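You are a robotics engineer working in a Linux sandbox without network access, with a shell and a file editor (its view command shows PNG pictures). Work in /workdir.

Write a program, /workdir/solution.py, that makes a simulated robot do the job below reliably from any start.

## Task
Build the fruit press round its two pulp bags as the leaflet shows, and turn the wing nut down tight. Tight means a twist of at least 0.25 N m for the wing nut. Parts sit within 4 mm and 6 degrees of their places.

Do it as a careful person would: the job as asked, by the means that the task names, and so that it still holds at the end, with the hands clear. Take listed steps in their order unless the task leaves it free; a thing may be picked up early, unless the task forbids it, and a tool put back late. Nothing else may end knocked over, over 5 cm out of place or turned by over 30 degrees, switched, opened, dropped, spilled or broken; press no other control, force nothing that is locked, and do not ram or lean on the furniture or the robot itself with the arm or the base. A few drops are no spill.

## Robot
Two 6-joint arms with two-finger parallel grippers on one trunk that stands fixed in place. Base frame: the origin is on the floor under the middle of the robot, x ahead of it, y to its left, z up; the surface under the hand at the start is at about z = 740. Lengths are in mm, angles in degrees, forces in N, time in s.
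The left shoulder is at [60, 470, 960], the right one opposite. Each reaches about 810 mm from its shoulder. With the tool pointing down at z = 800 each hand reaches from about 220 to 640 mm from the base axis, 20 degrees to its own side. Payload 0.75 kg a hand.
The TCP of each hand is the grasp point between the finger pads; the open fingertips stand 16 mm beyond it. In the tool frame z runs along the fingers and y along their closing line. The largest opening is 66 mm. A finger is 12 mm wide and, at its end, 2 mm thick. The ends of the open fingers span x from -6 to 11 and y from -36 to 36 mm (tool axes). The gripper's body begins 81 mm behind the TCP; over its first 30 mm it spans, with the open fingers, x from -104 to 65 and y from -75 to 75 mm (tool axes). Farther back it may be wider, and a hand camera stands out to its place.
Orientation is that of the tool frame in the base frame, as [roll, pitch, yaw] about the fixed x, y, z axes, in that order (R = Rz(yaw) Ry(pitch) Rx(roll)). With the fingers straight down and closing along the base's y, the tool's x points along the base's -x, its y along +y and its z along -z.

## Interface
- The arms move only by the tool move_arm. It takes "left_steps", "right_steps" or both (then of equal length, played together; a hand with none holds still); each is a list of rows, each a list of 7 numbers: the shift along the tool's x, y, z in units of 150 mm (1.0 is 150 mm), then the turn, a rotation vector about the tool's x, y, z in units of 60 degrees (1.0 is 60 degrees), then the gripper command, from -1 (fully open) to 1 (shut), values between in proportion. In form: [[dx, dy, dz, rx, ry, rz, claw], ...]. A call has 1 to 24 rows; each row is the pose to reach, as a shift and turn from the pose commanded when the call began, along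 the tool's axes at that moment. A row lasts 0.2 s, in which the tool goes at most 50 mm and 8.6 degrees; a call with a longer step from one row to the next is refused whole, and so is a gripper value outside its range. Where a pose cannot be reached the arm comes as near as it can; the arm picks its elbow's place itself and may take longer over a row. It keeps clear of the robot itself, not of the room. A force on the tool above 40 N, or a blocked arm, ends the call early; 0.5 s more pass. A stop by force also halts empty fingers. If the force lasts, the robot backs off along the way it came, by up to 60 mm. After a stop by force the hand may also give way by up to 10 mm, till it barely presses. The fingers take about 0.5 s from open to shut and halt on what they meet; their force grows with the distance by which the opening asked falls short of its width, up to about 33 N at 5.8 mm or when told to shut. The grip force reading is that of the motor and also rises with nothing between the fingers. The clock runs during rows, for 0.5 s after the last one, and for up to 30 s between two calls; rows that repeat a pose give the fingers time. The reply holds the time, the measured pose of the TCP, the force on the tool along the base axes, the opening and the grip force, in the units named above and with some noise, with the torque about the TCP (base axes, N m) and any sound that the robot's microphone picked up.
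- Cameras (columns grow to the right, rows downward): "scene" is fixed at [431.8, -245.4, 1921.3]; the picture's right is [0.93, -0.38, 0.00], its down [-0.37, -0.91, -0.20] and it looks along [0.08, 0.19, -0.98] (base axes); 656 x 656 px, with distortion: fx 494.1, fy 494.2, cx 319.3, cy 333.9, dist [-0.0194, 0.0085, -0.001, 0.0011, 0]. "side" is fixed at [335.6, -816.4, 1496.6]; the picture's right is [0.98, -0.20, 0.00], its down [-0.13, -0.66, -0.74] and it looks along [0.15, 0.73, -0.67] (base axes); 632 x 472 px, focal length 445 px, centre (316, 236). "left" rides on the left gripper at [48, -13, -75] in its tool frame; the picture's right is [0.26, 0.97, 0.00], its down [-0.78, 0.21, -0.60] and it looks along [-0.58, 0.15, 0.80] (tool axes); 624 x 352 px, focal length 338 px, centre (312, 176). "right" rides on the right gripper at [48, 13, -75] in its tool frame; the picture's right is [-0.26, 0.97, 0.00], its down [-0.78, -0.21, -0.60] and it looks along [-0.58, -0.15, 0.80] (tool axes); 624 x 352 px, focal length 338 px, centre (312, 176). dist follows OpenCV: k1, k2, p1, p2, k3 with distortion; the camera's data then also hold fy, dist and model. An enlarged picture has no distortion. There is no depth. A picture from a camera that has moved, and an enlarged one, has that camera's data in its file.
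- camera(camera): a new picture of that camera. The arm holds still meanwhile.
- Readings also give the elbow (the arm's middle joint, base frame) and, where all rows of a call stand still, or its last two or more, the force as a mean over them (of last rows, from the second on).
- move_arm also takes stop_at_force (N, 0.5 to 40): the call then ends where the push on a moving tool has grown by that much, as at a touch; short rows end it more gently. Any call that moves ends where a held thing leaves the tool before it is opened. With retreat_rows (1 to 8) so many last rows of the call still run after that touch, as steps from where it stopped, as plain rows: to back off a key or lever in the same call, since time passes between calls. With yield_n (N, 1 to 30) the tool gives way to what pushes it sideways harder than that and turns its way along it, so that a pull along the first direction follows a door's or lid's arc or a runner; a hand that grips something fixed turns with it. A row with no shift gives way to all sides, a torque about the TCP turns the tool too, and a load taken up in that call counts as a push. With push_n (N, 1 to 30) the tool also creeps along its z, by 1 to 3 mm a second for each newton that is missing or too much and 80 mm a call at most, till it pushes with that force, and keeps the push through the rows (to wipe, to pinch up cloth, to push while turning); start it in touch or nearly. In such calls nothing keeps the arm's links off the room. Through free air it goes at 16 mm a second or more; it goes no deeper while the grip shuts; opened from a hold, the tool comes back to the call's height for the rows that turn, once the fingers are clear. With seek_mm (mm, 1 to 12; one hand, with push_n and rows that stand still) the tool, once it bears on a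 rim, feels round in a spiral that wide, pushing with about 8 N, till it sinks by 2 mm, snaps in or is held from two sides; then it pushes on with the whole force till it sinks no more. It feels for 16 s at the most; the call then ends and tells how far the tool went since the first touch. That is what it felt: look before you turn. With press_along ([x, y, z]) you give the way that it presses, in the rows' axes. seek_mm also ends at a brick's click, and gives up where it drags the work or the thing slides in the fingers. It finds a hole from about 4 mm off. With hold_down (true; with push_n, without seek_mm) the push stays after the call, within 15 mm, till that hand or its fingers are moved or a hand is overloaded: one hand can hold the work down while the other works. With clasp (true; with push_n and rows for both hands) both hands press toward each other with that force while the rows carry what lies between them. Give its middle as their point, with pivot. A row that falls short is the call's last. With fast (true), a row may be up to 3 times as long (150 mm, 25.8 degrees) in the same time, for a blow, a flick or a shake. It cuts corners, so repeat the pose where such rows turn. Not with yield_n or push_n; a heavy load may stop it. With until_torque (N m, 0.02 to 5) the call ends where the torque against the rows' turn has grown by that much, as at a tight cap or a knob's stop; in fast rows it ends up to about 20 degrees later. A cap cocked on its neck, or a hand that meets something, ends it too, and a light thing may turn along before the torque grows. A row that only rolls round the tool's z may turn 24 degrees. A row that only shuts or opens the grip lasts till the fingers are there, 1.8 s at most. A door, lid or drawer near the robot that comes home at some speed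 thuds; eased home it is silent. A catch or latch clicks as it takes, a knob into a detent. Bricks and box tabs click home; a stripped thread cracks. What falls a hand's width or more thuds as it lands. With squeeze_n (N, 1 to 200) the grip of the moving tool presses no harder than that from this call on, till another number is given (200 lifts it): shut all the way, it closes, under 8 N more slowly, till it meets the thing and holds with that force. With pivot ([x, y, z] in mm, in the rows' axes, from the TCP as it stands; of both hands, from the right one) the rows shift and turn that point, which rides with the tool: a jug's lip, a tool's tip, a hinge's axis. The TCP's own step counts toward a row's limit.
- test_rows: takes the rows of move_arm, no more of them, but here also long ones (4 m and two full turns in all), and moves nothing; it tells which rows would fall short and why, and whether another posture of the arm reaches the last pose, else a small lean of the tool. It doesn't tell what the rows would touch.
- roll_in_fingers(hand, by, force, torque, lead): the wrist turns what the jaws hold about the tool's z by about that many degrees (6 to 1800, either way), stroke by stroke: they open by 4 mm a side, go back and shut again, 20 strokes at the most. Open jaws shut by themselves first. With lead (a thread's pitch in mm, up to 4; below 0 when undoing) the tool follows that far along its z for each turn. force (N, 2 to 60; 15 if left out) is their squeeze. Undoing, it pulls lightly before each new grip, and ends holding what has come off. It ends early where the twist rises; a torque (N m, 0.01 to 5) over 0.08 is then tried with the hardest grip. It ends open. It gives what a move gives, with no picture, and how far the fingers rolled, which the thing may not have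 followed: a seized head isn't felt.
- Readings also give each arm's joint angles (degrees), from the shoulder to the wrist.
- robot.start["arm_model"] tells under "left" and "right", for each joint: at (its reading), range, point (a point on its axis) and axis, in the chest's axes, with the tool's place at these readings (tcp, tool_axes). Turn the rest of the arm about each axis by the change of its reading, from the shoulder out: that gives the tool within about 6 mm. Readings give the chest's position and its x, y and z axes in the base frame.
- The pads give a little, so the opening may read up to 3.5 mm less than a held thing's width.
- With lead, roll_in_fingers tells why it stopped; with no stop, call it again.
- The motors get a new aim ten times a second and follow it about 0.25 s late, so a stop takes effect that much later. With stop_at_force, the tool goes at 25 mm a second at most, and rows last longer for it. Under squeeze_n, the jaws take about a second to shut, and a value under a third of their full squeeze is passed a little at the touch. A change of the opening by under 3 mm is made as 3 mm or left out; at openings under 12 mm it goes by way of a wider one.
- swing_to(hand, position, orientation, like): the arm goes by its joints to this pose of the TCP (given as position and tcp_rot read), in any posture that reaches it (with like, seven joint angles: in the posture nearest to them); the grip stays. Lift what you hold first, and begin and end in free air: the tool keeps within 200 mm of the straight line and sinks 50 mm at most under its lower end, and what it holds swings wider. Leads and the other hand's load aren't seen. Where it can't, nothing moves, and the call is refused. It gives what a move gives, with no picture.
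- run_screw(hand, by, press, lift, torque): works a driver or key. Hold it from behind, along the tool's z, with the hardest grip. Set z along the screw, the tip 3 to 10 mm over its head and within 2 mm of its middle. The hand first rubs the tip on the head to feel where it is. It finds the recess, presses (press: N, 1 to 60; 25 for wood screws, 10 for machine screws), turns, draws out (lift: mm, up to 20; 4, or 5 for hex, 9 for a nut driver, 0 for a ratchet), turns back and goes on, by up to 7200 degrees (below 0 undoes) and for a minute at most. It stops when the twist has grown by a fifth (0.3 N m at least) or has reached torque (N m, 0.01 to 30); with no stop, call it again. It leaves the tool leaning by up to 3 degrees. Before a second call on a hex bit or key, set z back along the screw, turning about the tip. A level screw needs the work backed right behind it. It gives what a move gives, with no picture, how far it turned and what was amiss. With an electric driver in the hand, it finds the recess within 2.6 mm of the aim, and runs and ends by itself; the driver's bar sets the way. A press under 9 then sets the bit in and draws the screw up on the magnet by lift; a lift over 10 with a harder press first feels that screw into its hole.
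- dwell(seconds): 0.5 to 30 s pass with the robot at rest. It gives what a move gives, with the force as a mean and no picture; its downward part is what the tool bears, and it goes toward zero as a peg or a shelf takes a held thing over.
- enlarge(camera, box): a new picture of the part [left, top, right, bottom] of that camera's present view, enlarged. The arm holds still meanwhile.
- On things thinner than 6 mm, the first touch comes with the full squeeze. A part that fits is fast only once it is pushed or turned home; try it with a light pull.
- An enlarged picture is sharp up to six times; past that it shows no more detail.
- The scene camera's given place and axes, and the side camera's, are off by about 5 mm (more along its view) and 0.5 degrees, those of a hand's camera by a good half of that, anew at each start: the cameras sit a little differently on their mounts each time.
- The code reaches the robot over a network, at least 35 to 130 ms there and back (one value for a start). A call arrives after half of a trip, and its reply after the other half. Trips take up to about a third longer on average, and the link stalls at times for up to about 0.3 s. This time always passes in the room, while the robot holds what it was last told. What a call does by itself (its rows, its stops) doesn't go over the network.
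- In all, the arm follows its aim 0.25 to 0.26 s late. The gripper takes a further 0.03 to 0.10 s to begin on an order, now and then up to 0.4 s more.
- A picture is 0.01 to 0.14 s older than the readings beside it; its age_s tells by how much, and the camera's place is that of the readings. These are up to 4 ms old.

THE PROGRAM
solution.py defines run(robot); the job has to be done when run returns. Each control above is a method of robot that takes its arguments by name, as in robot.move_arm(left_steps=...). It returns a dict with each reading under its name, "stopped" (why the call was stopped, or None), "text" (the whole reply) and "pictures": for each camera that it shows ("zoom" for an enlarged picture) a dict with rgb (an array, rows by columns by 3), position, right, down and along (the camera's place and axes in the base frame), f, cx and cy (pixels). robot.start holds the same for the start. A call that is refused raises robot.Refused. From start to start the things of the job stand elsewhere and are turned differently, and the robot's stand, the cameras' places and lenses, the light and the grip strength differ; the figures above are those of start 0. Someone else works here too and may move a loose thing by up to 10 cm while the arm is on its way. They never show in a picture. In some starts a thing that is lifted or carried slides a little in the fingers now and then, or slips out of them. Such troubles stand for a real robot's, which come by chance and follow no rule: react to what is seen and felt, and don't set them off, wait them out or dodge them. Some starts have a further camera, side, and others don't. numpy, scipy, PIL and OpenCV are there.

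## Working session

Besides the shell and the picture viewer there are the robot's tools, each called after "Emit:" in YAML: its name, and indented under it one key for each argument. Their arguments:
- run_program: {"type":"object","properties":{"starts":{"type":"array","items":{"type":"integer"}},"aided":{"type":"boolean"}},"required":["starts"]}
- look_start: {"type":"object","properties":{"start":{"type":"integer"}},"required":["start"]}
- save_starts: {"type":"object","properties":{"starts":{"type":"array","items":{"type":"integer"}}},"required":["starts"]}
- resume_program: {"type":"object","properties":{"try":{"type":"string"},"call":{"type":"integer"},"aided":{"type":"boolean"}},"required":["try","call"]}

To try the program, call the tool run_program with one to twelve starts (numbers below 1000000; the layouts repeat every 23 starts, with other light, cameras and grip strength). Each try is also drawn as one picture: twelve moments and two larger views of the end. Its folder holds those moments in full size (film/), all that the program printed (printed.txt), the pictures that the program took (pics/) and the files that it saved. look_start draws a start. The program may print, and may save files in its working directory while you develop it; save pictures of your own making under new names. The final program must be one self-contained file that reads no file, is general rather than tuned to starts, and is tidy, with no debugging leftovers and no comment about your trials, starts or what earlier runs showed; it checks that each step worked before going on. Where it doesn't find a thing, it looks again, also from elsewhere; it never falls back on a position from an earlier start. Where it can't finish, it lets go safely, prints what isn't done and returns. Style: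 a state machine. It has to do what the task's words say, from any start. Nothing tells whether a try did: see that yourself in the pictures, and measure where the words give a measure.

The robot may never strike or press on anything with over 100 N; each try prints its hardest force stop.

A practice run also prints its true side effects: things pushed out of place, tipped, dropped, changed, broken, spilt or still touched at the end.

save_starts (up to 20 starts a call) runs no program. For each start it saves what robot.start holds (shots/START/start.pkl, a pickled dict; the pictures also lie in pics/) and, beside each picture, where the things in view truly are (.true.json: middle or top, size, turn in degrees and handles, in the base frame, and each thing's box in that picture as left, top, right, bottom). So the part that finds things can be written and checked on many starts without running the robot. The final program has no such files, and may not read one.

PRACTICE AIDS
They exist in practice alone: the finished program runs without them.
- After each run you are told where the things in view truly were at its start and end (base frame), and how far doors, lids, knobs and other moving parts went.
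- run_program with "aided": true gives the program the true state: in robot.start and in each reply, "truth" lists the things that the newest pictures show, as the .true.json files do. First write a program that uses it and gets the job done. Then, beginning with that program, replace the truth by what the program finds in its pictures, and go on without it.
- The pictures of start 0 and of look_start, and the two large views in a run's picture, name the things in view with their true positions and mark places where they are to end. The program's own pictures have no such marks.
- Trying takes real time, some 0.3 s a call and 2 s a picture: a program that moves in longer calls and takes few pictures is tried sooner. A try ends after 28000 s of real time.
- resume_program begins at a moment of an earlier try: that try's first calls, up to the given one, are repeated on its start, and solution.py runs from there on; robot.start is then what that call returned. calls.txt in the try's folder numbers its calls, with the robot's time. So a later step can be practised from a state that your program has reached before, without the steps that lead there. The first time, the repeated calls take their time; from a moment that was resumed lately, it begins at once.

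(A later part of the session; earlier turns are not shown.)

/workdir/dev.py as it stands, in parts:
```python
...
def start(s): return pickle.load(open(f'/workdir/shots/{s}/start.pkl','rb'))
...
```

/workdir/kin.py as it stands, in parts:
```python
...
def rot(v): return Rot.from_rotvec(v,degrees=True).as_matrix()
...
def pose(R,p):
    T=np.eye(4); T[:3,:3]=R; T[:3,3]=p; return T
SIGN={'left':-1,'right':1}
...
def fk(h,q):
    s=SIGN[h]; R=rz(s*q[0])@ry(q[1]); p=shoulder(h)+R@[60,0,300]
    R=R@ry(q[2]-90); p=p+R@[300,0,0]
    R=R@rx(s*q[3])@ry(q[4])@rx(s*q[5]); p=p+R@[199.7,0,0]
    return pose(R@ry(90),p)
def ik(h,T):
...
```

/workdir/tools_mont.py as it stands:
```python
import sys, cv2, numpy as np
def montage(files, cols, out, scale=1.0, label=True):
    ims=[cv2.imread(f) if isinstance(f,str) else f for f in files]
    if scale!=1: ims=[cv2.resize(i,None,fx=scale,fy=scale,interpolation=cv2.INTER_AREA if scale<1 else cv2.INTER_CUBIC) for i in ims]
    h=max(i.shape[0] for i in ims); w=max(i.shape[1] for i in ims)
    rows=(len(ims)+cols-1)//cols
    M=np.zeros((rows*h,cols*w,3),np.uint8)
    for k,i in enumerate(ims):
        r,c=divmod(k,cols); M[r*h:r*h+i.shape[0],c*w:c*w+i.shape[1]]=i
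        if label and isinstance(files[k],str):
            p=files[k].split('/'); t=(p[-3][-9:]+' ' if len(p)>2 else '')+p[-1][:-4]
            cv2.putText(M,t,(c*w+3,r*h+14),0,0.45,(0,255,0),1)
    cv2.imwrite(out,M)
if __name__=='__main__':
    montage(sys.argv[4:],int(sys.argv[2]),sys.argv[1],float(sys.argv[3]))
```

```bash
cd /workdir
cat > exp2.py <<'E'
import pickle
LOG=[]
class Arm:
    def __init__(s,robot,h): s.robot=robot; s.h=h; s.grip=-1
    def swing(s,q):
        T=fk(s.h,q)
        s.r=s.robot.swing_to(hand=s.h,position=list(T[:3,3]),orientation=list(Rot.from_matrix(T[:3,:3]).as_euler('xyz',degrees=True)),like=list(np.insert(q,2,0)))
        s.cmd=T; s.q=np.array(q,float)
def look(h,target,az,pitch,dist,roll=0):
    m=-SIGN[h]; cp=np.array([48,-13*m,-75.]); C=np.array([[.26*m,.97,0],[-.78,.21*m,-.6],[-.58,.15*m,.8]]).T
    a=np.array([np.cos(np.radians(az))*np.cos(np.radians(pitch)),np.sin(np.radians(az))*np.cos(np.radians(pitch)),-np.sin(np.radians(pitch))])
    best=None
    for roll in range(0,360,15):
        r=np.cross(a,[0,0,1.]); r/=np.linalg.norm(r); r=rot(a*roll)@r
        R=np.c_[r,np.cross(a,r),a]@C.T; u,_,v=np.linalg.svd(R); R=u@v
        T=pose(R,np.array(target)-a*dist-R@cp)
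        P=np.array([[0,0,16],[-104,0,-81],[65,0,-81],[0,75,-81],[0,-75,-81],[-104,0,-140]])@R.T+T[:3,3]
        if P[:,2].min()<1000: continue
        for q in ik(h,T):
            if q[4]>15:
                c=abs(q[3])+abs(q[5]-q[0]*.5)*.7
                if best is None or c<best[0]: best=c,q
    return best and best[1]
def run(robot):
    A={h:Arm(robot,h) for h in SIGN}; park=np.array([0,-45,118,0,107,0.])
    for h in A: A[h].swing(park)
    p=robot.start['pictures']['scene']
    def pr(X):
        d=np.array(X)-p['position']; return p['f']*np.array([d@p['right'],d@p['down']])/(d@p['along'])+[p['cx'],p['cy']]
    px=p['f']/(p['position'][2]-760)
    def z(X,half):
        c=np.clip(pr(X),half*px,656-half*px); robot.enlarge(camera='scene',box=[*(c-half*px),*(c+half*px)])
    robot.enlarge(camera='scene',box=[0,0,656,656])
    for y in (-410,-130,170,460):
        for x in (390,640): z([x,y,760],205)
    for h in A:
        m=-SIGN[h]
        for t,az,pi,d in (([550,20*m,800],-45,62,370),([550,60*m,800],-10,60,350),([550,60*m,800],-85,60,350),([420,300*m,755],-30,72,360),([620,380*m,755],-10,65,380),([380,60*m,755],-60,70,370)):
            q=look(h,t,az*m,pi,d)
            if q is None: print('none',h,t); continue
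            A[h].swing(q); r0=A[h].r
            robot.camera(camera=h)
            LOG.append(dict(h=h,q=q,r={k:v for k,v in r0.items() if k!='pictures'}))
        A[h].swing(park)
    pickle.dump(LOG,open('log.pkl','wb'))
E
cat kin.py exp2.py > solution.py; python3 -c "
from solution import *
for h in SIGN:
  m=-SIGN[h]
  for t,az,pi,d in (([550,20*m,800],-45,62,370),([550,60*m,800],-10,60,350),([550,60*m,800],-85,60,350),([420,300*m,755],-30,72,360),([620,380*m,755],-10,65,380),([380,60*m,755],-60,70,370)):
    q=look(h,t,az*m,pi,d); print(q if q is None else (q.round(),fk(h,q)[:3,3].round()))
"
```

```text
(array([ 33.,  47.,  23.,  27., 113.,  22.]), array([ 452.,  113., 1046.]))
(array([ 46.,  50.,  18.,   4., 118.,  23.]), array([ 418.,   84., 1023.]))
(array([ 34.,  45.,  28., -10., 103., -82.]), array([ 540.,  194., 1023.]))
(array([ -1., -12., 124.,  47.,  73.,  36.]), array([ 346.,  337., 1012.]))
(array([  5.,  24.,  65.,   8., 102.,  -6.]), array([ 495.,  401., 1016.]))
(array([38., 19., 78., 29., 96., 17.]), array([ 327.,  143., 1017.]))
(array([ 33.,  47.,  23.,  27., 113.,  22.]), array([ 452., -113., 1046.]))
(array([ 46.,  50.,  18.,   4., 118.,  23.]), array([ 418.,  -84., 1023.]))
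(array([ 34.,  45.,  28., -10., 103., -82.]), array([ 540., -194., 1023.]))
(array([ -1., -12., 124.,  47.,  73.,  36.]), array([ 346., -337., 1012.]))
(array([  5.,  24.,  65.,   8., 102.,  -6.]), array([ 495., -401., 1016.]))
(array([38., 19., 78., 29., 96., 17.]), array([ 327., -143., 1017.]))
```

Emit:
run_program:
  starts: [0,1,2,3,4,5,6,7,8,9,10,11]

```text
start 0: the program ran to its end; ended at 34 s after 37 calls; force stops 0; side effects: none; picture: runs/006_start0/film.png
truly, at the start (base frame, mm): spindle sleeve middle [355.0, -175.0, 792.0], turned -90.0 degrees; stave middle [629.0, 164.0, 757.0], turned -179.0 degrees; stave middle [310.0, 35.0, 812.0], turned -79.0 degrees; stave middle [580.0, 480.0, 745.0], turned -64.0 degrees; stave middle [464.0, 298.0, 757.0], turned -128.0 degrees; stave middle [334.0, -96.0, 757.0], turned 175.0 degrees; stave middle [645.0, 406.0, 752.0], turned -169.0 degrees; stave middle [528.0, 158.0, 781.0], turned 128.0 degrees; stave middle [440.0, 332.0, 767.0], turned 64.0 degrees; stave middle [444.0, 386.0, 757.0], turned 144.0 degrees; stave middle [542.0, 394.0, 757.0], turned -85.0 degrees; top hoop middle [362.0, 214.0, 761.0], turned 9.0 degrees; pulp bag middle [626.0, -212.0, 795.0], turned 55.0 degrees; half-round board middle [308.0, -404.0, 763.0], turned 39.0 degrees; press block middle [275.0, -220.0, 751.0], turned -74.0 degrees; pulp bag middle [590.0, -428.0, 795.0], turned -102.0 degrees
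truly, at the end (base frame, mm): spindle sleeve middle [355.0, -175.0, 792.0], turned -90.0 degrees; stave middle [629.0, 164.0, 757.0], turned -179.0 degrees; stave middle [310.0, 35.0, 812.0], turned -79.0 degrees; stave middle [580.0, 480.0, 745.0], turned -64.0 degrees; stave middle [464.0, 298.0, 757.0], turned -128.0 degrees; stave middle [334.0, -96.0, 757.0], turned 175.0 degrees; stave middle [645.0, 406.0, 752.0], turned -169.0 degrees; stave middle [528.0, 158.0, 781.0], turned 128.0 degrees; stave middle [440.0, 332.0, 767.0], turned 64.0 degrees; stave middle [444.0, 386.0, 757.0], turned 144.0 degrees; stave middle [542.0, 394.0, 757.0], turned -85.0 degrees; top hoop middle [362.0, 214.0, 761.0], turned 9.0 degrees; pulp bag middle [626.0, -212.0, 795.0], turned 55.0 degrees; half-round board middle [308.0, -404.0, 763.0], turned 39.0 degrees; press block middle [275.0, -220.0, 751.0], turned -74.0 degrees; pulp bag middle [590.0, -428.0, 795.0], turned -102.0 degrees

start 1: the program ran to its end; ended at 34 s after 37 calls; force stops 0; side effects: none; picture: runs/006_start1/film.png
truly, at the start (base frame, mm): spindle sleeve middle [405.0, -125.0, 792.0], turned -90.0 degrees; stave middle [633.0, 531.0, 745.0], turned -12.0 degrees; stave middle [419.0, 357.0, 812.0], turned -45.0 degrees; stave middle [637.0, 383.0, 802.0], turned 0.0 degrees; stave middle [381.0, 76.0, 757.0], turned 46.0 degrees; stave middle [490.0, 400.0, 767.0], turned -177.0 degrees; stave middle [681.0, 326.0, 757.0], turned 178.0 degrees; stave middle [679.0, 174.0, 757.0], turned -166.0 degrees; stave middle [379.0, 348.0, 757.0], turned -21.0 degrees; stave middle [585.0, 431.0, 757.0], turned 174.0 degrees; stave middle [496.0, 429.0, 757.0], turned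 2.0 degrees; top hoop middle [444.0, 234.0, 761.0], turned -179.0 degrees; pulp bag middle [677.0, -175.0, 795.0], turned 139.0 degrees; half-round board middle [560.0, -165.0, 763.0], turned -90.0 degrees; press block middle [694.0, -264.0, 762.0], turned -159.0 degrees; pulp bag middle [540.0, -446.0, 760.0], turned -134.0 degrees
truly, at the end (base frame, mm): spindle sleeve middle [405.0, -125.0, 792.0], turned -90.0 degrees; stave middle [633.0, 531.0, 745.0], turned -12.0 degrees; stave middle [419.0, 357.0, 812.0], turned -45.0 degrees; stave middle [637.0, 383.0, 802.0], turned 0.0 degrees; stave middle [381.0, 76.0, 757.0], turned 46.0 degrees; stave middle [490.0, 400.0, 767.0], turned -177.0 degrees; stave middle [681.0, 326.0, 757.0], turned 178.0 degrees; stave middle [679.0, 174.0, 757.0], turned -166.0 degrees; stave middle [379.0, 348.0, 757.0], turned -21.0 degrees; stave middle [585.0, 431.0, 757.0], turned 174.0 degrees; stave middle [496.0, 429.0, 757.0], turned 2.0 degrees; top hoop middle [444.0, 234.0, 761.0], turned -179.0 degrees; pulp bag middle [677.0, -175.0, 795.0], turned 139.0 degrees; half-round board middle [560.0, -165.0, 763.0], turned -90.0 degrees; press block middle [694.0, -264.0, 762.0], turned -159.0 degrees; pulp bag middle [540.0, -446.0, 760.0], turned -134.0 degrees

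start 2: the program ran to its end; ended at 34 s after 37 calls; force stops 0; side effects: none; picture: runs/006_start2/film.png
truly, at the start (base frame, mm): spindle sleeve middle [355.0, -175.0, 792.0], turned -90.0 degrees; stave middle [625.0, 398.0, 757.0], turned -146.0 degrees; stave middle [507.0, 401.0, 812.0], turned -157.0 degrees; stave middle [594.0, 446.0, 752.0], turned 90.0 degrees; stave middle [508.0, 113.0, 757.0], turned 168.0 degrees; stave middle [363.0, 22.0, 757.0], turned 168.0 degrees; stave middle [718.0, 302.0, 745.0], turned -109.0 degrees; stave middle [351.0, 327.0, 757.0], turned -47.0 degrees; stave middle [694.0, 188.0, 745.0], turned 119.0 degrees; stave middle [585.0, 328.0, 801.0], turned 180.0 degrees; stave middle [430.0, 378.0, 757.0], turned -106.0 degrees; top hoop middle [387.0, 208.0, 761.0], turned -160.0 degrees; pulp bag middle [648.0, -275.0, 793.0], turned 31.0 degrees; half-round board middle [458.0, -199.0, 763.0], turned 41.0 degrees; press block middle [322.0, -213.0, 764.0], turned -173.0 degrees; pulp bag middle [335.0, -281.0, 795.0], turned 161.0 degrees
truly, at the end (base frame, mm): spindle sleeve middle [355.0, -175.0, 792.0], turned -90.0 degrees; stave middle [625.0, 398.0, 757.0], turned -146.0 degrees; stave middle [507.0, 401.0, 812.0], turned -157.0 degrees; stave middle [594.0, 446.0, 752.0], turned 90.0 degrees; stave middle [508.0, 113.0, 757.0], turned 168.0 degrees; stave middle [363.0, 22.0, 757.0], turned 168.0 degrees; stave middle [718.0, 302.0, 745.0], turned -109.0 degrees; stave middle [351.0, 327.0, 757.0], turned -47.0 degrees; stave middle [694.0, 188.0, 745.0], turned 119.0 degrees; stave middle [585.0, 328.0, 801.0], turned 180.0 degrees; stave middle [430.0, 378.0, 757.0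], turned -106.0 degrees; top hoop middle [387.0, 208.0, 761.0], turned -160.0 degrees; pulp bag middle [648.0, -275.0, 793.0], turned 31.0 degrees; half-round board middle [458.0, -199.0, 763.0], turned 41.0 degrees; press block middle [322.0, -213.0, 764.0], turned -173.0 degrees; pulp bag middle [335.0, -281.0, 795.0], turned 161.0 degrees

start 3: the program ran to its end; ended at 34 s after 37 calls; force stops 0; side effects: none; picture: runs/006_start3/film.png
truly, at the start (base frame, mm): spindle sleeve middle [355.0, -75.0, 792.0], turned -90.0 degrees; stave middle [685.0, 263.0, 751.0], turned -180.0 degrees; stave middle [559.0, 264.0, 781.0], turned 145.0 degrees; stave middle [600.0, 472.0, 757.0], turned 176.0 degrees; stave middle [332.0, 161.0, 757.0], turned -23.0 degrees; stave middle [427.0, 433.0, 757.0], turned 169.0 degrees; stave middle [535.0, 592.0, 745.0], turned 10.0 degrees; stave middle [462.0, 538.0, 753.0], turned 90.0 degrees; stave middle [690.0, 329.0, 751.0], turned 0.0 degrees; stave middle [523.0, 464.0, 812.0], turned -55.0 degrees; stave middle [334.0, 99.0, 757.0], turned -27.0 degrees; top hoop middle [347.0, 305.0, 761.0], turned -31.0 degrees; pulp bag middle [647.0, -117.0, 793.0], turned 167.0 degrees; half-round board middle [497.0, -101.0, 763.0], turned 103.0 degrees; press block middle [645.0, -240.0, 762.0], turned 8.0 degrees; pulp bag middle [554.0, -287.0, 795.0], turned -91.0 degrees
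truly, at the end (base frame, mm): spindle sleeve middle [355.0, -75.0, 792.0], turned -90.0 degrees; stave middle [685.0, 263.0, 751.0], turned -180.0 degrees; stave middle [559.0, 264.0, 781.0], turned 145.0 degrees; stave middle [600.0, 472.0, 757.0], turned 176.0 degrees; stave middle [332.0, 161.0, 757.0], turned -23.0 degrees; stave middle [427.0, 433.0, 757.0], turned 169.0 degrees; stave middle [535.0, 592.0, 745.0], turned 10.0 degrees; stave middle [462.0, 538.0, 753.0], turned 90.0 degrees; stave middle [690.0, 329.0, 751.0], turned 0.0 degrees; stave middle [523.0, 464.0, 812.0], turned -55.0 degrees; stave middle [334.0, 99.0, 757.0], turned -27.0 degrees; top hoop middle [347.0, 305.0, 761.0], turned -31.0 degrees; pulp bag middle [647.0, -117.0, 793.0], turned 167.0 degrees; half-round board middle [497.0, -101.0, 763.0], turned 103.0 degrees; press block middle [645.0, -240.0, 762.0], turned 8.0 degrees; pulp bag middle [554.0, -287.0, 795.0], turned -91.0 degrees

start 4: the program ran to its end; ended at 34 s after 37 calls; force stops 1, the hardest at 40 N; side effects: none; picture: runs/006_start4/film.png
truly, at the start (base frame, mm): spindle sleeve middle [355.0, -175.0, 792.0], turned -90.0 degrees; stave middle [601.0, 107.0, 757.0], turned -175.0 degrees; stave middle [296.0, 111.0, 752.0], turned 0.0 degrees; stave middle [525.0, 217.0, 812.0], turned -111.0 degrees; stave middle [432.0, 168.0, 757.0], turned 174.0 degrees; stave middle [340.0, 135.0, 757.0], turned 174.0 degrees; stave middle [697.0, 421.0, 745.0], turned -63.0 degrees; stave middle [644.0, 86.0, 800.0], turned 174.0 degrees; stave middle [584.0, 422.0, 755.0], turned 90.0 degrees; stave middle [561.0, 150.0, 812.0], turned -22.0 degrees; stave middle [708.0,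 298.0, 745.0], turned 161.0 degrees; top hoop middle [388.0, 308.0, 761.0], turned -124.0 degrees; pulp bag middle [624.0, -213.0, 795.0], turned 114.0 degrees; half-round board middle [325.0, -51.0, 763.0], turned -165.0 degrees; press block middle [322.0, -119.0, 764.0], turned -173.0 degrees; pulp bag middle [696.0, -335.0, 760.0], turned 99.0 degrees
truly, at the end (base frame, mm): spindle sleeve middle [355.0, -175.0, 792.0], turned -90.0 degrees; stave middle [601.0, 107.0, 757.0], turned -175.0 degrees; stave middle [296.0, 111.0, 752.0], turned 0.0 degrees; stave middle [525.0, 217.0, 812.0], turned -111.0 degrees; stave middle [432.0, 168.0, 757.0], turned 174.0 degrees; stave middle [340.0, 135.0, 757.0], turned 174.0 degrees; stave middle [697.0, 421.0, 745.0], turned -63.0 degrees; stave middle [644.0, 86.0, 800.0], turned 174.0 degrees; stave middle [584.0, 422.0, 755.0], turned 90.0 degrees; stave middle [561.0, 150.0, 812.0], turned -22.0 degrees; stave middle [708.0, 298.0, 745.0], turned 161.0 degrees; top hoop middle [388.0, 308.0, 761.0], turned -124.0 degrees; pulp bag middle [624.0, -213.0, 795.0], turned 114.0 degrees; half-round board middle [325.0, -51.0, 763.0], turned -165.0 degrees; press block middle [322.0, -119.0, 764.0], turned -173.0 degrees; pulp bag middle [696.0, -335.0, 760.0], turned 99.0 degrees

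start 5: the program ran to its end; ended at 32 s after 37 calls; force stops 0; side effects: none; picture: runs/006_start5/film.png
truly, at the start (base frame, mm): spindle sleeve middle [405.0, -225.0, 792.0], turned -90.0 degrees; stave middle [532.0, 369.0, 755.0], turned -90.0 degrees; stave middle [633.0, 406.0, 757.0], turned -90.0 degrees; stave middle [575.0, 323.0, 757.0], turned 130.0 degrees; stave middle [448.0, 278.0, 757.0], turned -156.0 degrees; stave middle [374.0, -9.0, 757.0], turned 13.0 degrees; stave middle [580.0, 147.0, 781.0], turned -94.0 degrees; stave middle [446.0, 359.0, 757.0], turned -90.0 degrees; stave middle [394.0, 56.0, 757.0], turned 14.0 degrees; stave middle [656.0, 358.0, 758.0], turned -90.0 degrees; stave middle [525.0, 65.0, 757.0], turned 171.0 degrees; top hoop middle [445.0, 180.0, 761.0], turned -90.0 degrees; pulp bag middle [662.0, -282.0, 795.0], turned 5.0 degrees; half-round board middle [560.0, -265.0, 763.0], turned -90.0 degrees; press block middle [496.0, -232.0, 764.0], turned 99.0 degrees; pulp bag middle [699.0, -444.0, 793.0], turned 30.0 degrees
truly, at the end (base frame, mm): spindle sleeve middle [405.0, -225.0, 792.0], turned -90.0 degrees; stave middle [532.0, 369.0, 755.0], turned -90.0 degrees; stave middle [633.0, 406.0, 757.0], turned -90.0 degrees; stave middle [575.0, 323.0, 757.0], turned 130.0 degrees; stave middle [448.0, 278.0, 757.0], turned -156.0 degrees; stave middle [374.0, -9.0, 757.0], turned 13.0 degrees; stave middle [580.0, 147.0, 781.0], turned -94.0 degrees; stave middle [446.0, 359.0, 757.0], turned -90.0 degrees; stave middle [394.0, 56.0, 757.0], turned 14.0 degrees; stave middle [656.0, 358.0, 758.0], turned -90.0 degrees; stave middle [525.0, 65.0, 757.0], turned 171.0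 degrees; top hoop middle [445.0, 180.0, 761.0], turned -90.0 degrees; pulp bag middle [662.0, -282.0, 795.0], turned 5.0 degrees; half-round board middle [560.0, -265.0, 763.0], turned -90.0 degrees; press block middle [496.0, -232.0, 764.0], turned 99.0 degrees; pulp bag middle [699.0, -444.0, 793.0], turned 30.0 degrees

start 6: the program ran to its end; ended at 34 s after 37 calls; force stops 0; side effects: none; picture: runs/006_start6/film.png
truly, at the start (base frame, mm): spindle sleeve middle [355.0, -175.0, 792.0], turned -90.0 degrees; stave middle [397.0, 127.0, 812.0], turned -51.0 degrees; stave middle [455.0, 110.0, 757.0], turned 170.0 degrees; stave middle [516.0, 403.0, 757.0], turned -109.0 degrees; stave middle [496.0, 233.0, 812.0], turned 24.0 degrees; stave middle [340.0, 22.0, 757.0], turned 37.0 degrees; stave middle [626.0, 111.0, 812.0], turned 85.0 degrees; stave middle [513.0, 180.0, 812.0], turned 90.0 degrees; stave middle [315.0, 106.0, 757.0], turned -14.0 degrees; stave middle [454.0, 379.0, 757.0], turned -130.0 degrees; stave middle [714.0, 390.0, 745.0], turned -47.0 degrees; top hoop middle [395.0, 230.0, 761.0], turned -90.0 degrees; pulp bag middle [595.0, -215.0, 795.0], turned -90.0 degrees; half-round board middle [510.0, -215.0, 763.0], turned -90.0 degrees; press block middle [367.0, -235.0, 764.0], turned -11.0 degrees; pulp bag middle [607.0, -378.0, 795.0], turned 48.0 degrees
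truly, at the end (base frame, mm): spindle sleeve middle [355.0, -175.0, 792.0], turned -90.0 degrees; stave middle [397.0, 127.0, 812.0], turned -51.0 degrees; stave middle [455.0, 110.0, 757.0], turned 170.0 degrees; stave middle [516.0, 403.0, 757.0], turned -109.0 degrees; stave middle [496.0, 233.0, 812.0], turned 24.0 degrees; stave middle [340.0, 22.0, 757.0], turned 37.0 degrees; stave middle [626.0, 111.0, 812.0], turned 85.0 degrees; stave middle [513.0, 180.0, 812.0], turned 90.0 degrees; stave middle [315.0, 106.0, 757.0], turned -14.0 degrees; stave middle [454.0, 379.0, 757.0], turned -130.0 degrees; stave middle [714.0, 390.0, 745.0], turned -47.0 degrees; top hoop middle [395.0, 230.0, 761.0], turned -90.0 degrees; pulp bag middle [595.0, -215.0, 795.0], turned -90.0 degrees; half-round board middle [510.0, -215.0, 763.0], turned -90.0 degrees; press block middle [367.0, -235.0, 764.0], turned -11.0 degrees; pulp bag middle [607.0, -378.0, 795.0], turned 48.0 degrees

start 7: the program ran to its end; ended at 33 s after 37 calls; force stops 0; side effects: none; picture: runs/006_start7/film.png
truly, at the start (base frame, mm): spindle sleeve middle [355.0, -175.0, 792.0], turned -90.0 degrees; stave middle [619.0, 362.0, 764.0], turned 87.0 degrees; stave middle [525.0, 284.0, 812.0], turned -90.0 degrees; stave middle [489.0, 110.0, 757.0], turned 173.0 degrees; stave middle [459.0, 398.0, 757.0], turned -103.0 degrees; stave middle [356.0, 64.0, 757.0], turned 173.0 degrees; stave middle [598.0, 118.0, 757.0], turned 179.0 degrees; stave middle [389.0, 113.0, 757.0], turned 173.0 degrees; stave middle [700.0, 326.0, 745.0], turned -37.0 degrees; stave middle [654.0, 421.0, 754.0], turned 0.0 degrees; stave middle [639.0, 259.0, 756.0], turned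 0.0 degrees; top hoop middle [393.0, 258.0, 761.0], turned 72.0 degrees; pulp bag middle [619.0, -228.0, 795.0], turned -160.0 degrees; half-round board middle [497.0, -230.0, 763.0], turned -119.0 degrees; press block middle [430.0, -215.0, 764.0], turned -90.0 degrees; pulp bag middle [695.0, -369.0, 760.0], turned 105.0 degrees
truly, at the end (base frame, mm): spindle sleeve middle [355.0, -175.0, 792.0], turned -90.0 degrees; stave middle [619.0, 362.0, 764.0], turned 87.0 degrees; stave middle [525.0, 284.0, 812.0], turned -90.0 degrees; stave middle [489.0, 110.0, 757.0], turned 173.0 degrees; stave middle [459.0, 398.0, 757.0], turned -103.0 degrees; stave middle [356.0, 64.0, 757.0], turned 173.0 degrees; stave middle [598.0, 118.0, 757.0], turned 179.0 degrees; stave middle [389.0, 113.0, 757.0], turned 173.0 degrees; stave middle [700.0, 326.0, 745.0], turned -37.0 degrees; stave middle [654.0, 421.0, 754.0], turned 0.0 degrees; stave middle [639.0, 259.0, 756.0], turned 0.0 degrees; top hoop middle [393.0, 258.0, 761.0], turned 72.0 degrees; pulp bag middle [619.0, -228.0, 795.0], turned -160.0 degrees; half-round board middle [497.0, -230.0, 763.0], turned -119.0 degrees; press block middle [430.0, -215.0, 764.0], turned -90.0 degrees; pulp bag middle [695.0, -369.0, 760.0], turned 105.0 degrees

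start 8: the program ran to its end; ended at 34 s after 37 calls; force stops 0; side effects: none; picture: runs/006_start8/film.png
truly, at the start (base frame, mm): spindle sleeve middle [355.0, -75.0, 792.0], turned -90.0 degrees; stave middle [491.0, 516.0, 756.0], turned -90.0 degrees; stave middle [360.0, 194.0, 757.0], turned 170.0 degrees; stave middle [407.0, 430.0, 812.0], turned -27.0 degrees; stave middle [587.0, 261.0, 781.0], turned 113.0 degrees; stave middle [589.0, 434.0, 801.0], turned 90.0 degrees; stave middle [625.0, 447.0, 757.0], turned -173.0 degrees; stave middle [452.0, 458.0, 757.0], turned 171.0 degrees; stave middle [631.0, 531.0, 745.0], turned -98.0 degrees; stave middle [619.0, -53.0, 757.0], turned 171.0 degrees; stave middle [528.0, 592.0, 755.0], turned -179.0 degrees; top hoop middle [395.0, 330.0, 761.0], turned -90.0 degrees; pulp bag middle [607.0, -134.0, 795.0], turned 44.0 degrees; half-round board middle [455.0, -147.0, 763.0], turned 175.0 degrees; press block middle [321.0, 26.0, 764.0], turned 59.0 degrees; pulp bag middle [652.0, -234.0, 792.0], turned 167.0 degrees
truly, at the end (base frame, mm): spindle sleeve middle [355.0, -75.0, 792.0], turned -90.0 degrees; stave middle [491.0, 516.0, 756.0], turned -90.0 degrees; stave middle [360.0, 194.0, 757.0], turned 170.0 degrees; stave middle [407.0, 430.0, 812.0], turned -27.0 degrees; stave middle [587.0, 261.0, 781.0], turned 113.0 degrees; stave middle [589.0, 434.0, 801.0], turned 90.0 degrees; stave middle [625.0, 447.0, 757.0], turned -173.0 degrees; stave middle [452.0, 458.0, 757.0], turned 171.0 degrees; stave middle [631.0, 531.0, 745.0], turned -98.0 degrees; stave middle [619.0, -53.0, 757.0], turned 171.0 degrees; stave middle [528.0, 592.0, 755.0], turned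 -179.0 degrees; top hoop middle [395.0, 330.0, 761.0], turned -90.0 degrees; pulp bag middle [607.0, -134.0, 795.0], turned 44.0 degrees; half-round board middle [455.0, -147.0, 763.0], turned 175.0 degrees; press block middle [321.0, 26.0, 764.0], turned 59.0 degrees; pulp bag middle [652.0, -234.0, 792.0], turned 167.0 degrees

start 9: the program ran to its end; ended at 33 s after 37 calls; force stops 0; side effects: none; picture: runs/006_start9/film.png
truly, at the start (base frame, mm): spindle sleeve middle [355.0, -175.0, 792.0], turned -90.0 degrees; stave middle [598.0, 493.0, 745.0], turned -173.0 degrees; stave middle [398.0, 447.0, 745.0], turned 78.0 degrees; stave middle [435.0, 197.0, 776.0], turned 141.0 degrees; stave middle [538.0, 396.0, 812.0], turned 147.0 degrees; stave middle [357.0, 86.0, 757.0], turned 171.0 degrees; stave middle [638.0, 386.0, 756.0], turned -180.0 degrees; stave middle [485.0, 364.0, 757.0], turned -144.0 degrees; stave middle [521.0, 116.0, 757.0], turned 171.0 degrees; stave middle [565.0, 326.0, 812.0], turned 0.0 degrees; stave middle [408.0, 357.0, 757.0], turned 175.0 degrees; top hoop middle [395.0, 230.0, 761.0], turned -90.0 degrees; pulp bag middle [672.0, -156.0, 763.0], turned -32.0 degrees; half-round board middle [510.0, -215.0, 763.0], turned -90.0 degrees; press block middle [570.0, -286.0, 764.0], turned 100.0 degrees; pulp bag middle [604.0, -439.0, 795.0], turned 96.0 degrees
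truly, at the end (base frame, mm): spindle sleeve middle [355.0, -175.0, 792.0], turned -90.0 degrees; stave middle [598.0, 493.0, 745.0], turned -173.0 degrees; stave middle [398.0, 447.0, 745.0], turned 78.0 degrees; stave middle [435.0, 197.0, 776.0], turned 141.0 degrees; stave middle [538.0, 396.0, 812.0], turned 147.0 degrees; stave middle [357.0, 86.0, 757.0], turned 171.0 degrees; stave middle [638.0, 386.0, 756.0], turned -180.0 degrees; stave middle [485.0, 364.0, 757.0], turned -144.0 degrees; stave middle [521.0, 116.0, 757.0], turned 171.0 degrees; stave middle [565.0, 326.0, 812.0], turned 0.0 degrees; stave middle [408.0, 357.0, 757.0], turned 175.0 degrees; top hoop middle [395.0, 230.0, 761.0], turned -90.0 degrees; pulp bag middle [672.0, -156.0, 763.0], turned -32.0 degrees; half-round board middle [510.0, -215.0, 763.0], turned -90.0 degrees; press block middle [570.0, -286.0, 764.0], turned 100.0 degrees; pulp bag middle [604.0, -439.0, 795.0], turned 96.0 degrees

start 10: the program ran to its end; ended at 33 s after 37 calls; force stops 0; side effects: none; picture: runs/006_start10/film.png
truly, at the start (base frame, mm): spindle sleeve middle [355.0, -175.0, 792.0], turned -90.0 degrees; stave middle [410.0, 370.0, 757.0], turned -150.0 degrees; stave middle [378.0, 114.0, 757.0], turned 174.0 degrees; stave middle [332.0, 9.0, 757.0], turned -10.0 degrees; stave middle [480.0, 233.0, 812.0], turned -29.0 degrees; stave middle [487.0, 122.0, 757.0], turned 174.0 degrees; stave middle [528.0, 471.0, 745.0], turned 4.0 degrees; stave middle [683.0, 153.0, 752.0], turned 180.0 degrees; stave middle [709.0, 341.0, 745.0], turned -61.0 degrees; stave middle [643.0, 418.0, 752.0], turned -108.0 degrees; stave middle [483.0, 332.0, 757.0],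 turned 174.0 degrees; top hoop middle [350.0, 227.0, 761.0], turned 13.0 degrees; pulp bag middle [583.0, -280.0, 795.0], turned 82.0 degrees; half-round board middle [510.0, -215.0, 763.0], turned -90.0 degrees; press block middle [438.0, -232.0, 764.0], turned 104.0 degrees; pulp bag middle [553.0, -513.0, 760.0], turned 176.0 degrees
truly, at the end (base frame, mm): spindle sleeve middle [355.0, -175.0, 792.0], turned -90.0 degrees; stave middle [410.0, 370.0, 757.0], turned -150.0 degrees; stave middle [378.0, 114.0, 757.0], turned 174.0 degrees; stave middle [332.0, 9.0, 757.0], turned -10.0 degrees; stave middle [480.0, 233.0, 812.0], turned -29.0 degrees; stave middle [487.0, 122.0, 757.0], turned 174.0 degrees; stave middle [528.0, 471.0, 745.0], turned 4.0 degrees; stave middle [683.0, 153.0, 752.0], turned 180.0 degrees; stave middle [709.0, 341.0, 745.0], turned -61.0 degrees; stave middle [643.0, 418.0, 752.0], turned -108.0 degrees; stave middle [483.0, 332.0, 757.0], turned 174.0 degrees; top hoop middle [350.0, 227.0, 761.0], turned 13.0 degrees; pulp bag middle [583.0, -280.0, 795.0], turned 82.0 degrees; half-round board middle [510.0, -215.0, 763.0], turned -90.0 degrees; press block middle [438.0, -232.0, 764.0], turned 104.0 degrees; pulp bag middle [553.0, -513.0, 760.0], turned 176.0 degrees

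start 11: the program ran to its end; ended at 33 s after 37 calls; force stops 0; side effects: none; picture: runs/006_start11/film.png
truly, at the start (base frame, mm): spindle sleeve middle [355.0, -175.0, 792.0], turned -90.0 degrees; stave middle [611.0, 269.0, 812.0], turned -81.0 degrees; stave middle [369.0, 340.0, 757.0], turned 171.0 degrees; stave middle [359.0, -17.0, 757.0], turned 167.0 degrees; stave middle [420.0, 118.0, 757.0], turned 171.0 degrees; stave middle [521.0, 356.0, 812.0], turned 19.0 degrees; stave middle [432.0, 345.0, 812.0], turned 114.0 degrees; stave middle [658.0, 330.0, 765.0], turned 180.0 degrees; stave middle [558.0, 356.0, 767.0], turned 180.0 degrees; stave middle [627.0, 383.0, 759.0], turned -180.0 degrees; stave middle [486.0, 405.0, 757.0], turned -100.0 degrees; top hoop middle [395.0, 230.0, 761.0], turned -90.0 degrees; pulp bag middle [553.0, -204.0, 795.0], turned 122.0 degrees; half-round board middle [516.0, -464.0, 760.0], turned -8.0 degrees; press block middle [408.0, -177.0, 764.0], turned -66.0 degrees; pulp bag middle [587.0, -352.0, 795.0], turned -87.0 degrees
truly, at the end (base frame, mm): spindle sleeve middle [355.0, -175.0, 792.0], turned -90.0 degrees; stave middle [611.0, 269.0, 812.0], turned -81.0 degrees; stave middle [369.0, 340.0, 757.0], turned 171.0 degrees; stave middle [359.0, -17.0, 757.0], turned 167.0 degrees; stave middle [420.0, 118.0, 757.0], turned 171.0 degrees; stave middle [521.0, 356.0, 812.0], turned 19.0 degrees; stave middle [432.0, 345.0, 812.0], turned 114.0 degrees; stave middle [658.0, 330.0, 765.0], turned 180.0 degrees; stave middle [558.0, 356.0, 767.0], turned 180.0 degrees; stave middle [627.0, 383.0, 759.0], turned -180.0 degrees; stave middle [486.0, 405.0, 757.0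], turned -100.0 degrees; top hoop middle [395.0, 230.0, 761.0], turned -90.0 degrees; pulp bag middle [553.0, -204.0, 795.0], turned 122.0 degrees; half-round board middle [516.0, -464.0, 760.0], turned -8.0 degrees; press block middle [408.0, -177.0, 764.0], turned -66.0 degrees; pulp bag middle [587.0, -352.0, 795.0], turned -87.0 degrees
```

```bash
cd /workdir; ls runs | tr '\n' ' '
```

```text
003_start0 004_start0 005_start0 005_start23 006_start0 006_start1 006_start10 006_start11 006_start2 006_start3 006_start4 006_start5 006_start6 006_start7 006_start8 006_start9 
```

```bash
cd /workdir && ls && cat kin.py && cat dev.py && cat exp2.py
```

```text
dev.py
exp1.py
exp2.py
exp_arm.py
exp_arm2.py
exp_ba.py
exp_ba2.py
exp_fit.py
kin.py
pics
runs
shots
solution.py
start0
tmp
tools_mont.py
import numpy as np
from scipy.spatial.transform import Rotation as Rot
def rot(v): return Rot.from_rotvec(v,degrees=True).as_matrix()
def rx(a): return rot([a,0,0])
def ry(a): return rot([0,a,0])
def rz(a): return rot([0,0,a])
def pose(R,p):
    T=np.eye(4); T[:3,:3]=R; T[:3,3]=p; return T
SIGN={'left':-1,'right':1}
def shoulder(h): return np.array([60,-470*SIGN[h],960.])
LO=np.array([-175,-104,2,-175,-105,-175.]); HI=np.array([175,70,178,175,126,175.])
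def fk(h,q):
    s=SIGN[h]; R=rz(s*q[0])@ry(q[1]); p=shoulder(h)+R@[60,0,300]
    R=R@ry(q[2]-90); p=p+R@[300,0,0]
    R=R@rx(s*q[3])@ry(q[4])@rx(s*q[5]); p=p+R@[199.7,0,0]
    return pose(R@ry(90),p)
def ik(h,T):
    s=SIGN[h]; w=T[:3,3]-199.7*T[:3,2]-shoulder(h)
    a=np.degrees(np.arctan2(w[1],w[0])); r=np.hypot(w[0],w[1]); d=np.hypot(r,w[2]); L1=np.hypot(60,300)
    if d>L1+300-1: return []
    q2=np.degrees(np.arctan2(r,w[2])-np.arccos((L1*L1+d*d-300**2)/(2*L1*d))-np.arctan2(60,300))
    q3=180-np.degrees(np.arccos((L1*L1+300**2-d*d)/(2*L1*300)))+np.degrees(np.arctan2(60,300))
    M=(rz(a)@ry(q2+q3-90)).T@T[:3,:3]@ry(-90)
    out=[]
    for f in (1,-1):
        q5=f*np.degrees(np.arccos(np.clip(M[0,0],-1,1)))
        q4=np.degrees(np.arctan2(f*M[1,0],-f*M[2,0])); q6=np.degrees(np.arctan2(f*M[0,1],f*M[0,2]))
        q=np.array([s*a,q2,q3,s*q4,q5,s*q6])
        if np.all(q>LO) and np.all(q<HI): out.append(q)
    return out
import pickle, json, cv2, numpy as np
from tools_mont import montage
def start(s): return pickle.load(open(f'/workdir/shots/{s}/start.pkl','rb'))
def truth(s): return json.load(open(f'/workdir/shots/{s}/pics/000_scene.true.json'))['things']
def proj(p,X):
    X=np.asarray(X,float); d=X-np.asarray(p['position'])
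    x=d@np.asarray(p['right']); y=d@np.asarray(p['down']); z=d@np.asarray(p['along'])
    x=x/z; y=y/z
    if 'dist' in p:
        k1,k2,p1,p2,k3=p['dist']; r2=x*x+y*y; g=1+k1*r2+k2*r2*r2+k3*r2**3
        x,y=x*g+2*p1*x*y+p2*(r2+2*x*x), y*g+p1*(r2+2*y*y)+2*p2*x*y
    return np.stack([p['f']*x+p['cx'],p.get('fy',p['f'])*y+p['cy']],-1)
def top(p,z=757,x0=200,x1=820,y0=-620,y1=680,res=1.0):
    xs=np.arange(x1,x0,-res); ys=np.arange(y1,y0,-res)
    X,Y=np.meshgrid(xs,ys,indexing='ij')
    uv=proj(p,np.stack([X,Y,np.full_like(X,z)],-1)).astype(np.float32)
    return cv2.remap(p['rgb'][...,::-1].copy(),uv[...,0]-.5,uv[...,1]-.5,cv2.INTER_CUBIC)
def loadpic(path):
    p=json.load(open(path[:-4]+'.json'))
    for k in ('position','right','down','along','dist'):
        if k in p: p[k]=np.array(p[k],float)
    p['rgb']=cv2.imread(path)[...,::-1].copy()
    return p
def ray(p,u,v):
    d=np.asarray(p['along'])+np.asarray(p['right'])*(u-p['cx'])/p['f']+np.asarray(p['down'])*(v-p['cy'])/p.get('fy',p['f'])
    return np.asarray(p['position'],float), d/np.linalg.norm(d)
def tri(*obs):
    A=np.zeros((3,3)); b=np.zeros(3)
    for p,u,v in obs:
        o,d=ray(p,u,v); M=np.eye(3)-np.outer(d,d); A+=M; b+=M@o
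    X=np.linalg.solve(A,b)
    return X.round(1),[round(float(np.linalg.norm(np.cross(X-ray(*o)[0],ray(*o)[1]))),1) for o in obs]
def onz(p,u,v,z):
    o,d=ray(p,u,v); return o+d*(z-o[2])/d[2]
import pickle
LOG=[]
class Arm:
    def __init__(s,robot,h): s.robot=robot; s.h=h; s.grip=-1
    def swing(s,q):
        T=fk(s.h,q)
        s.r=s.robot.swing_to(hand=s.h,position=list(T[:3,3]),orientation=list(Rot.from_matrix(T[:3,:3]).as_euler('xyz',degrees=True)),like=list(np.insert(q,2,0)))
        s.cmd=T; s.q=np.array(q,float)
def look(h,target,az,pitch,dist,roll=0):
    m=-SIGN[h]; cp=np.array([48,-13*m,-75.]); C=np.array([[.26*m,.97,0],[-.78,.21*m,-.6],[-.58,.15*m,.8]]).T
    a=np.array([np.cos(np.radians(az))*np.cos(np.radians(pitch)),np.sin(np.radians(az))*np.cos(np.radians(pitch)),-np.sin(np.radians(pitch))])
    best=None
    for roll in range(0,360,15):
        r=np.cross(a,[0,0,1.]); r/=np.linalg.norm(r); r=rot(a*roll)@r
        R=np.c_[r,np.cross(a,r),a]@C.T; u,_,v=np.linalg.svd(R); R=u@v
        T=pose(R,np.array(target)-a*dist-R@cp)
        P=np.array([[0,0,16],[-104,0,-81],[65,0,-81],[0,75,-81],[0,-75,-81],[-104,0,-140]])@R.T+T[:3,3]
        if P[:,2].min()<1000: continue
        for q in ik(h,T):
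            if q[4]>15:
                c=abs(q[3])+abs(q[5]-q[0]*.5)*.7
                if best is None or c<best[0]: best=c,q
def run(robot):
    A={h:Arm(robot,h) for h in SIGN}; park=np.array([0,-45,118,0,107,0.])
    for h in A: A[h].swing(park)
    p=robot.start['pictures']['scene']
    def pr(X):
        d=np.array(X)-p['position']; return p['f']*np.array([d@p['right'],d@p['down']])/(d@p['along'])+[p['cx'],p['cy']]
    px=p['f']/(p['position'][2]-760)
    def z(X,half):
        c=np.clip(pr(X),half*px,656-half*px); robot.enlarge(camera='scene',box=[*(c-half*px),*(c+half*px)])
    robot.enlarge(camera='scene',box=[0,0,656,656])
    for y in (-410,-130,170,460):
        for x in (390,640): z([x,y,760],205)
    for h in A:
        m=-SIGN[h]
        for t,az,pi,d in (([550,20*m,800],-45,62,370),([550,60*m,800],-10,60,350),([550,60*m,800],-85,60,350),([420,300*m,755],-30,72,360),([620,380*m,755],-10,65,380),([380,60*m,755],-60,70,370)):
            q=look(h,t,az*m,pi,d)
            if q is None: print('none',h,t); continue
            A[h].swing(q); r0=A[h].r
            robot.camera(camera=h)
            LOG.append(dict(h=h,q=q,r={k:v for k,v in r0.items() if k!='pictures'}))
        A[h].swing(park)
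    pickle.dump(LOG,open('log.pkl','wb'))
```

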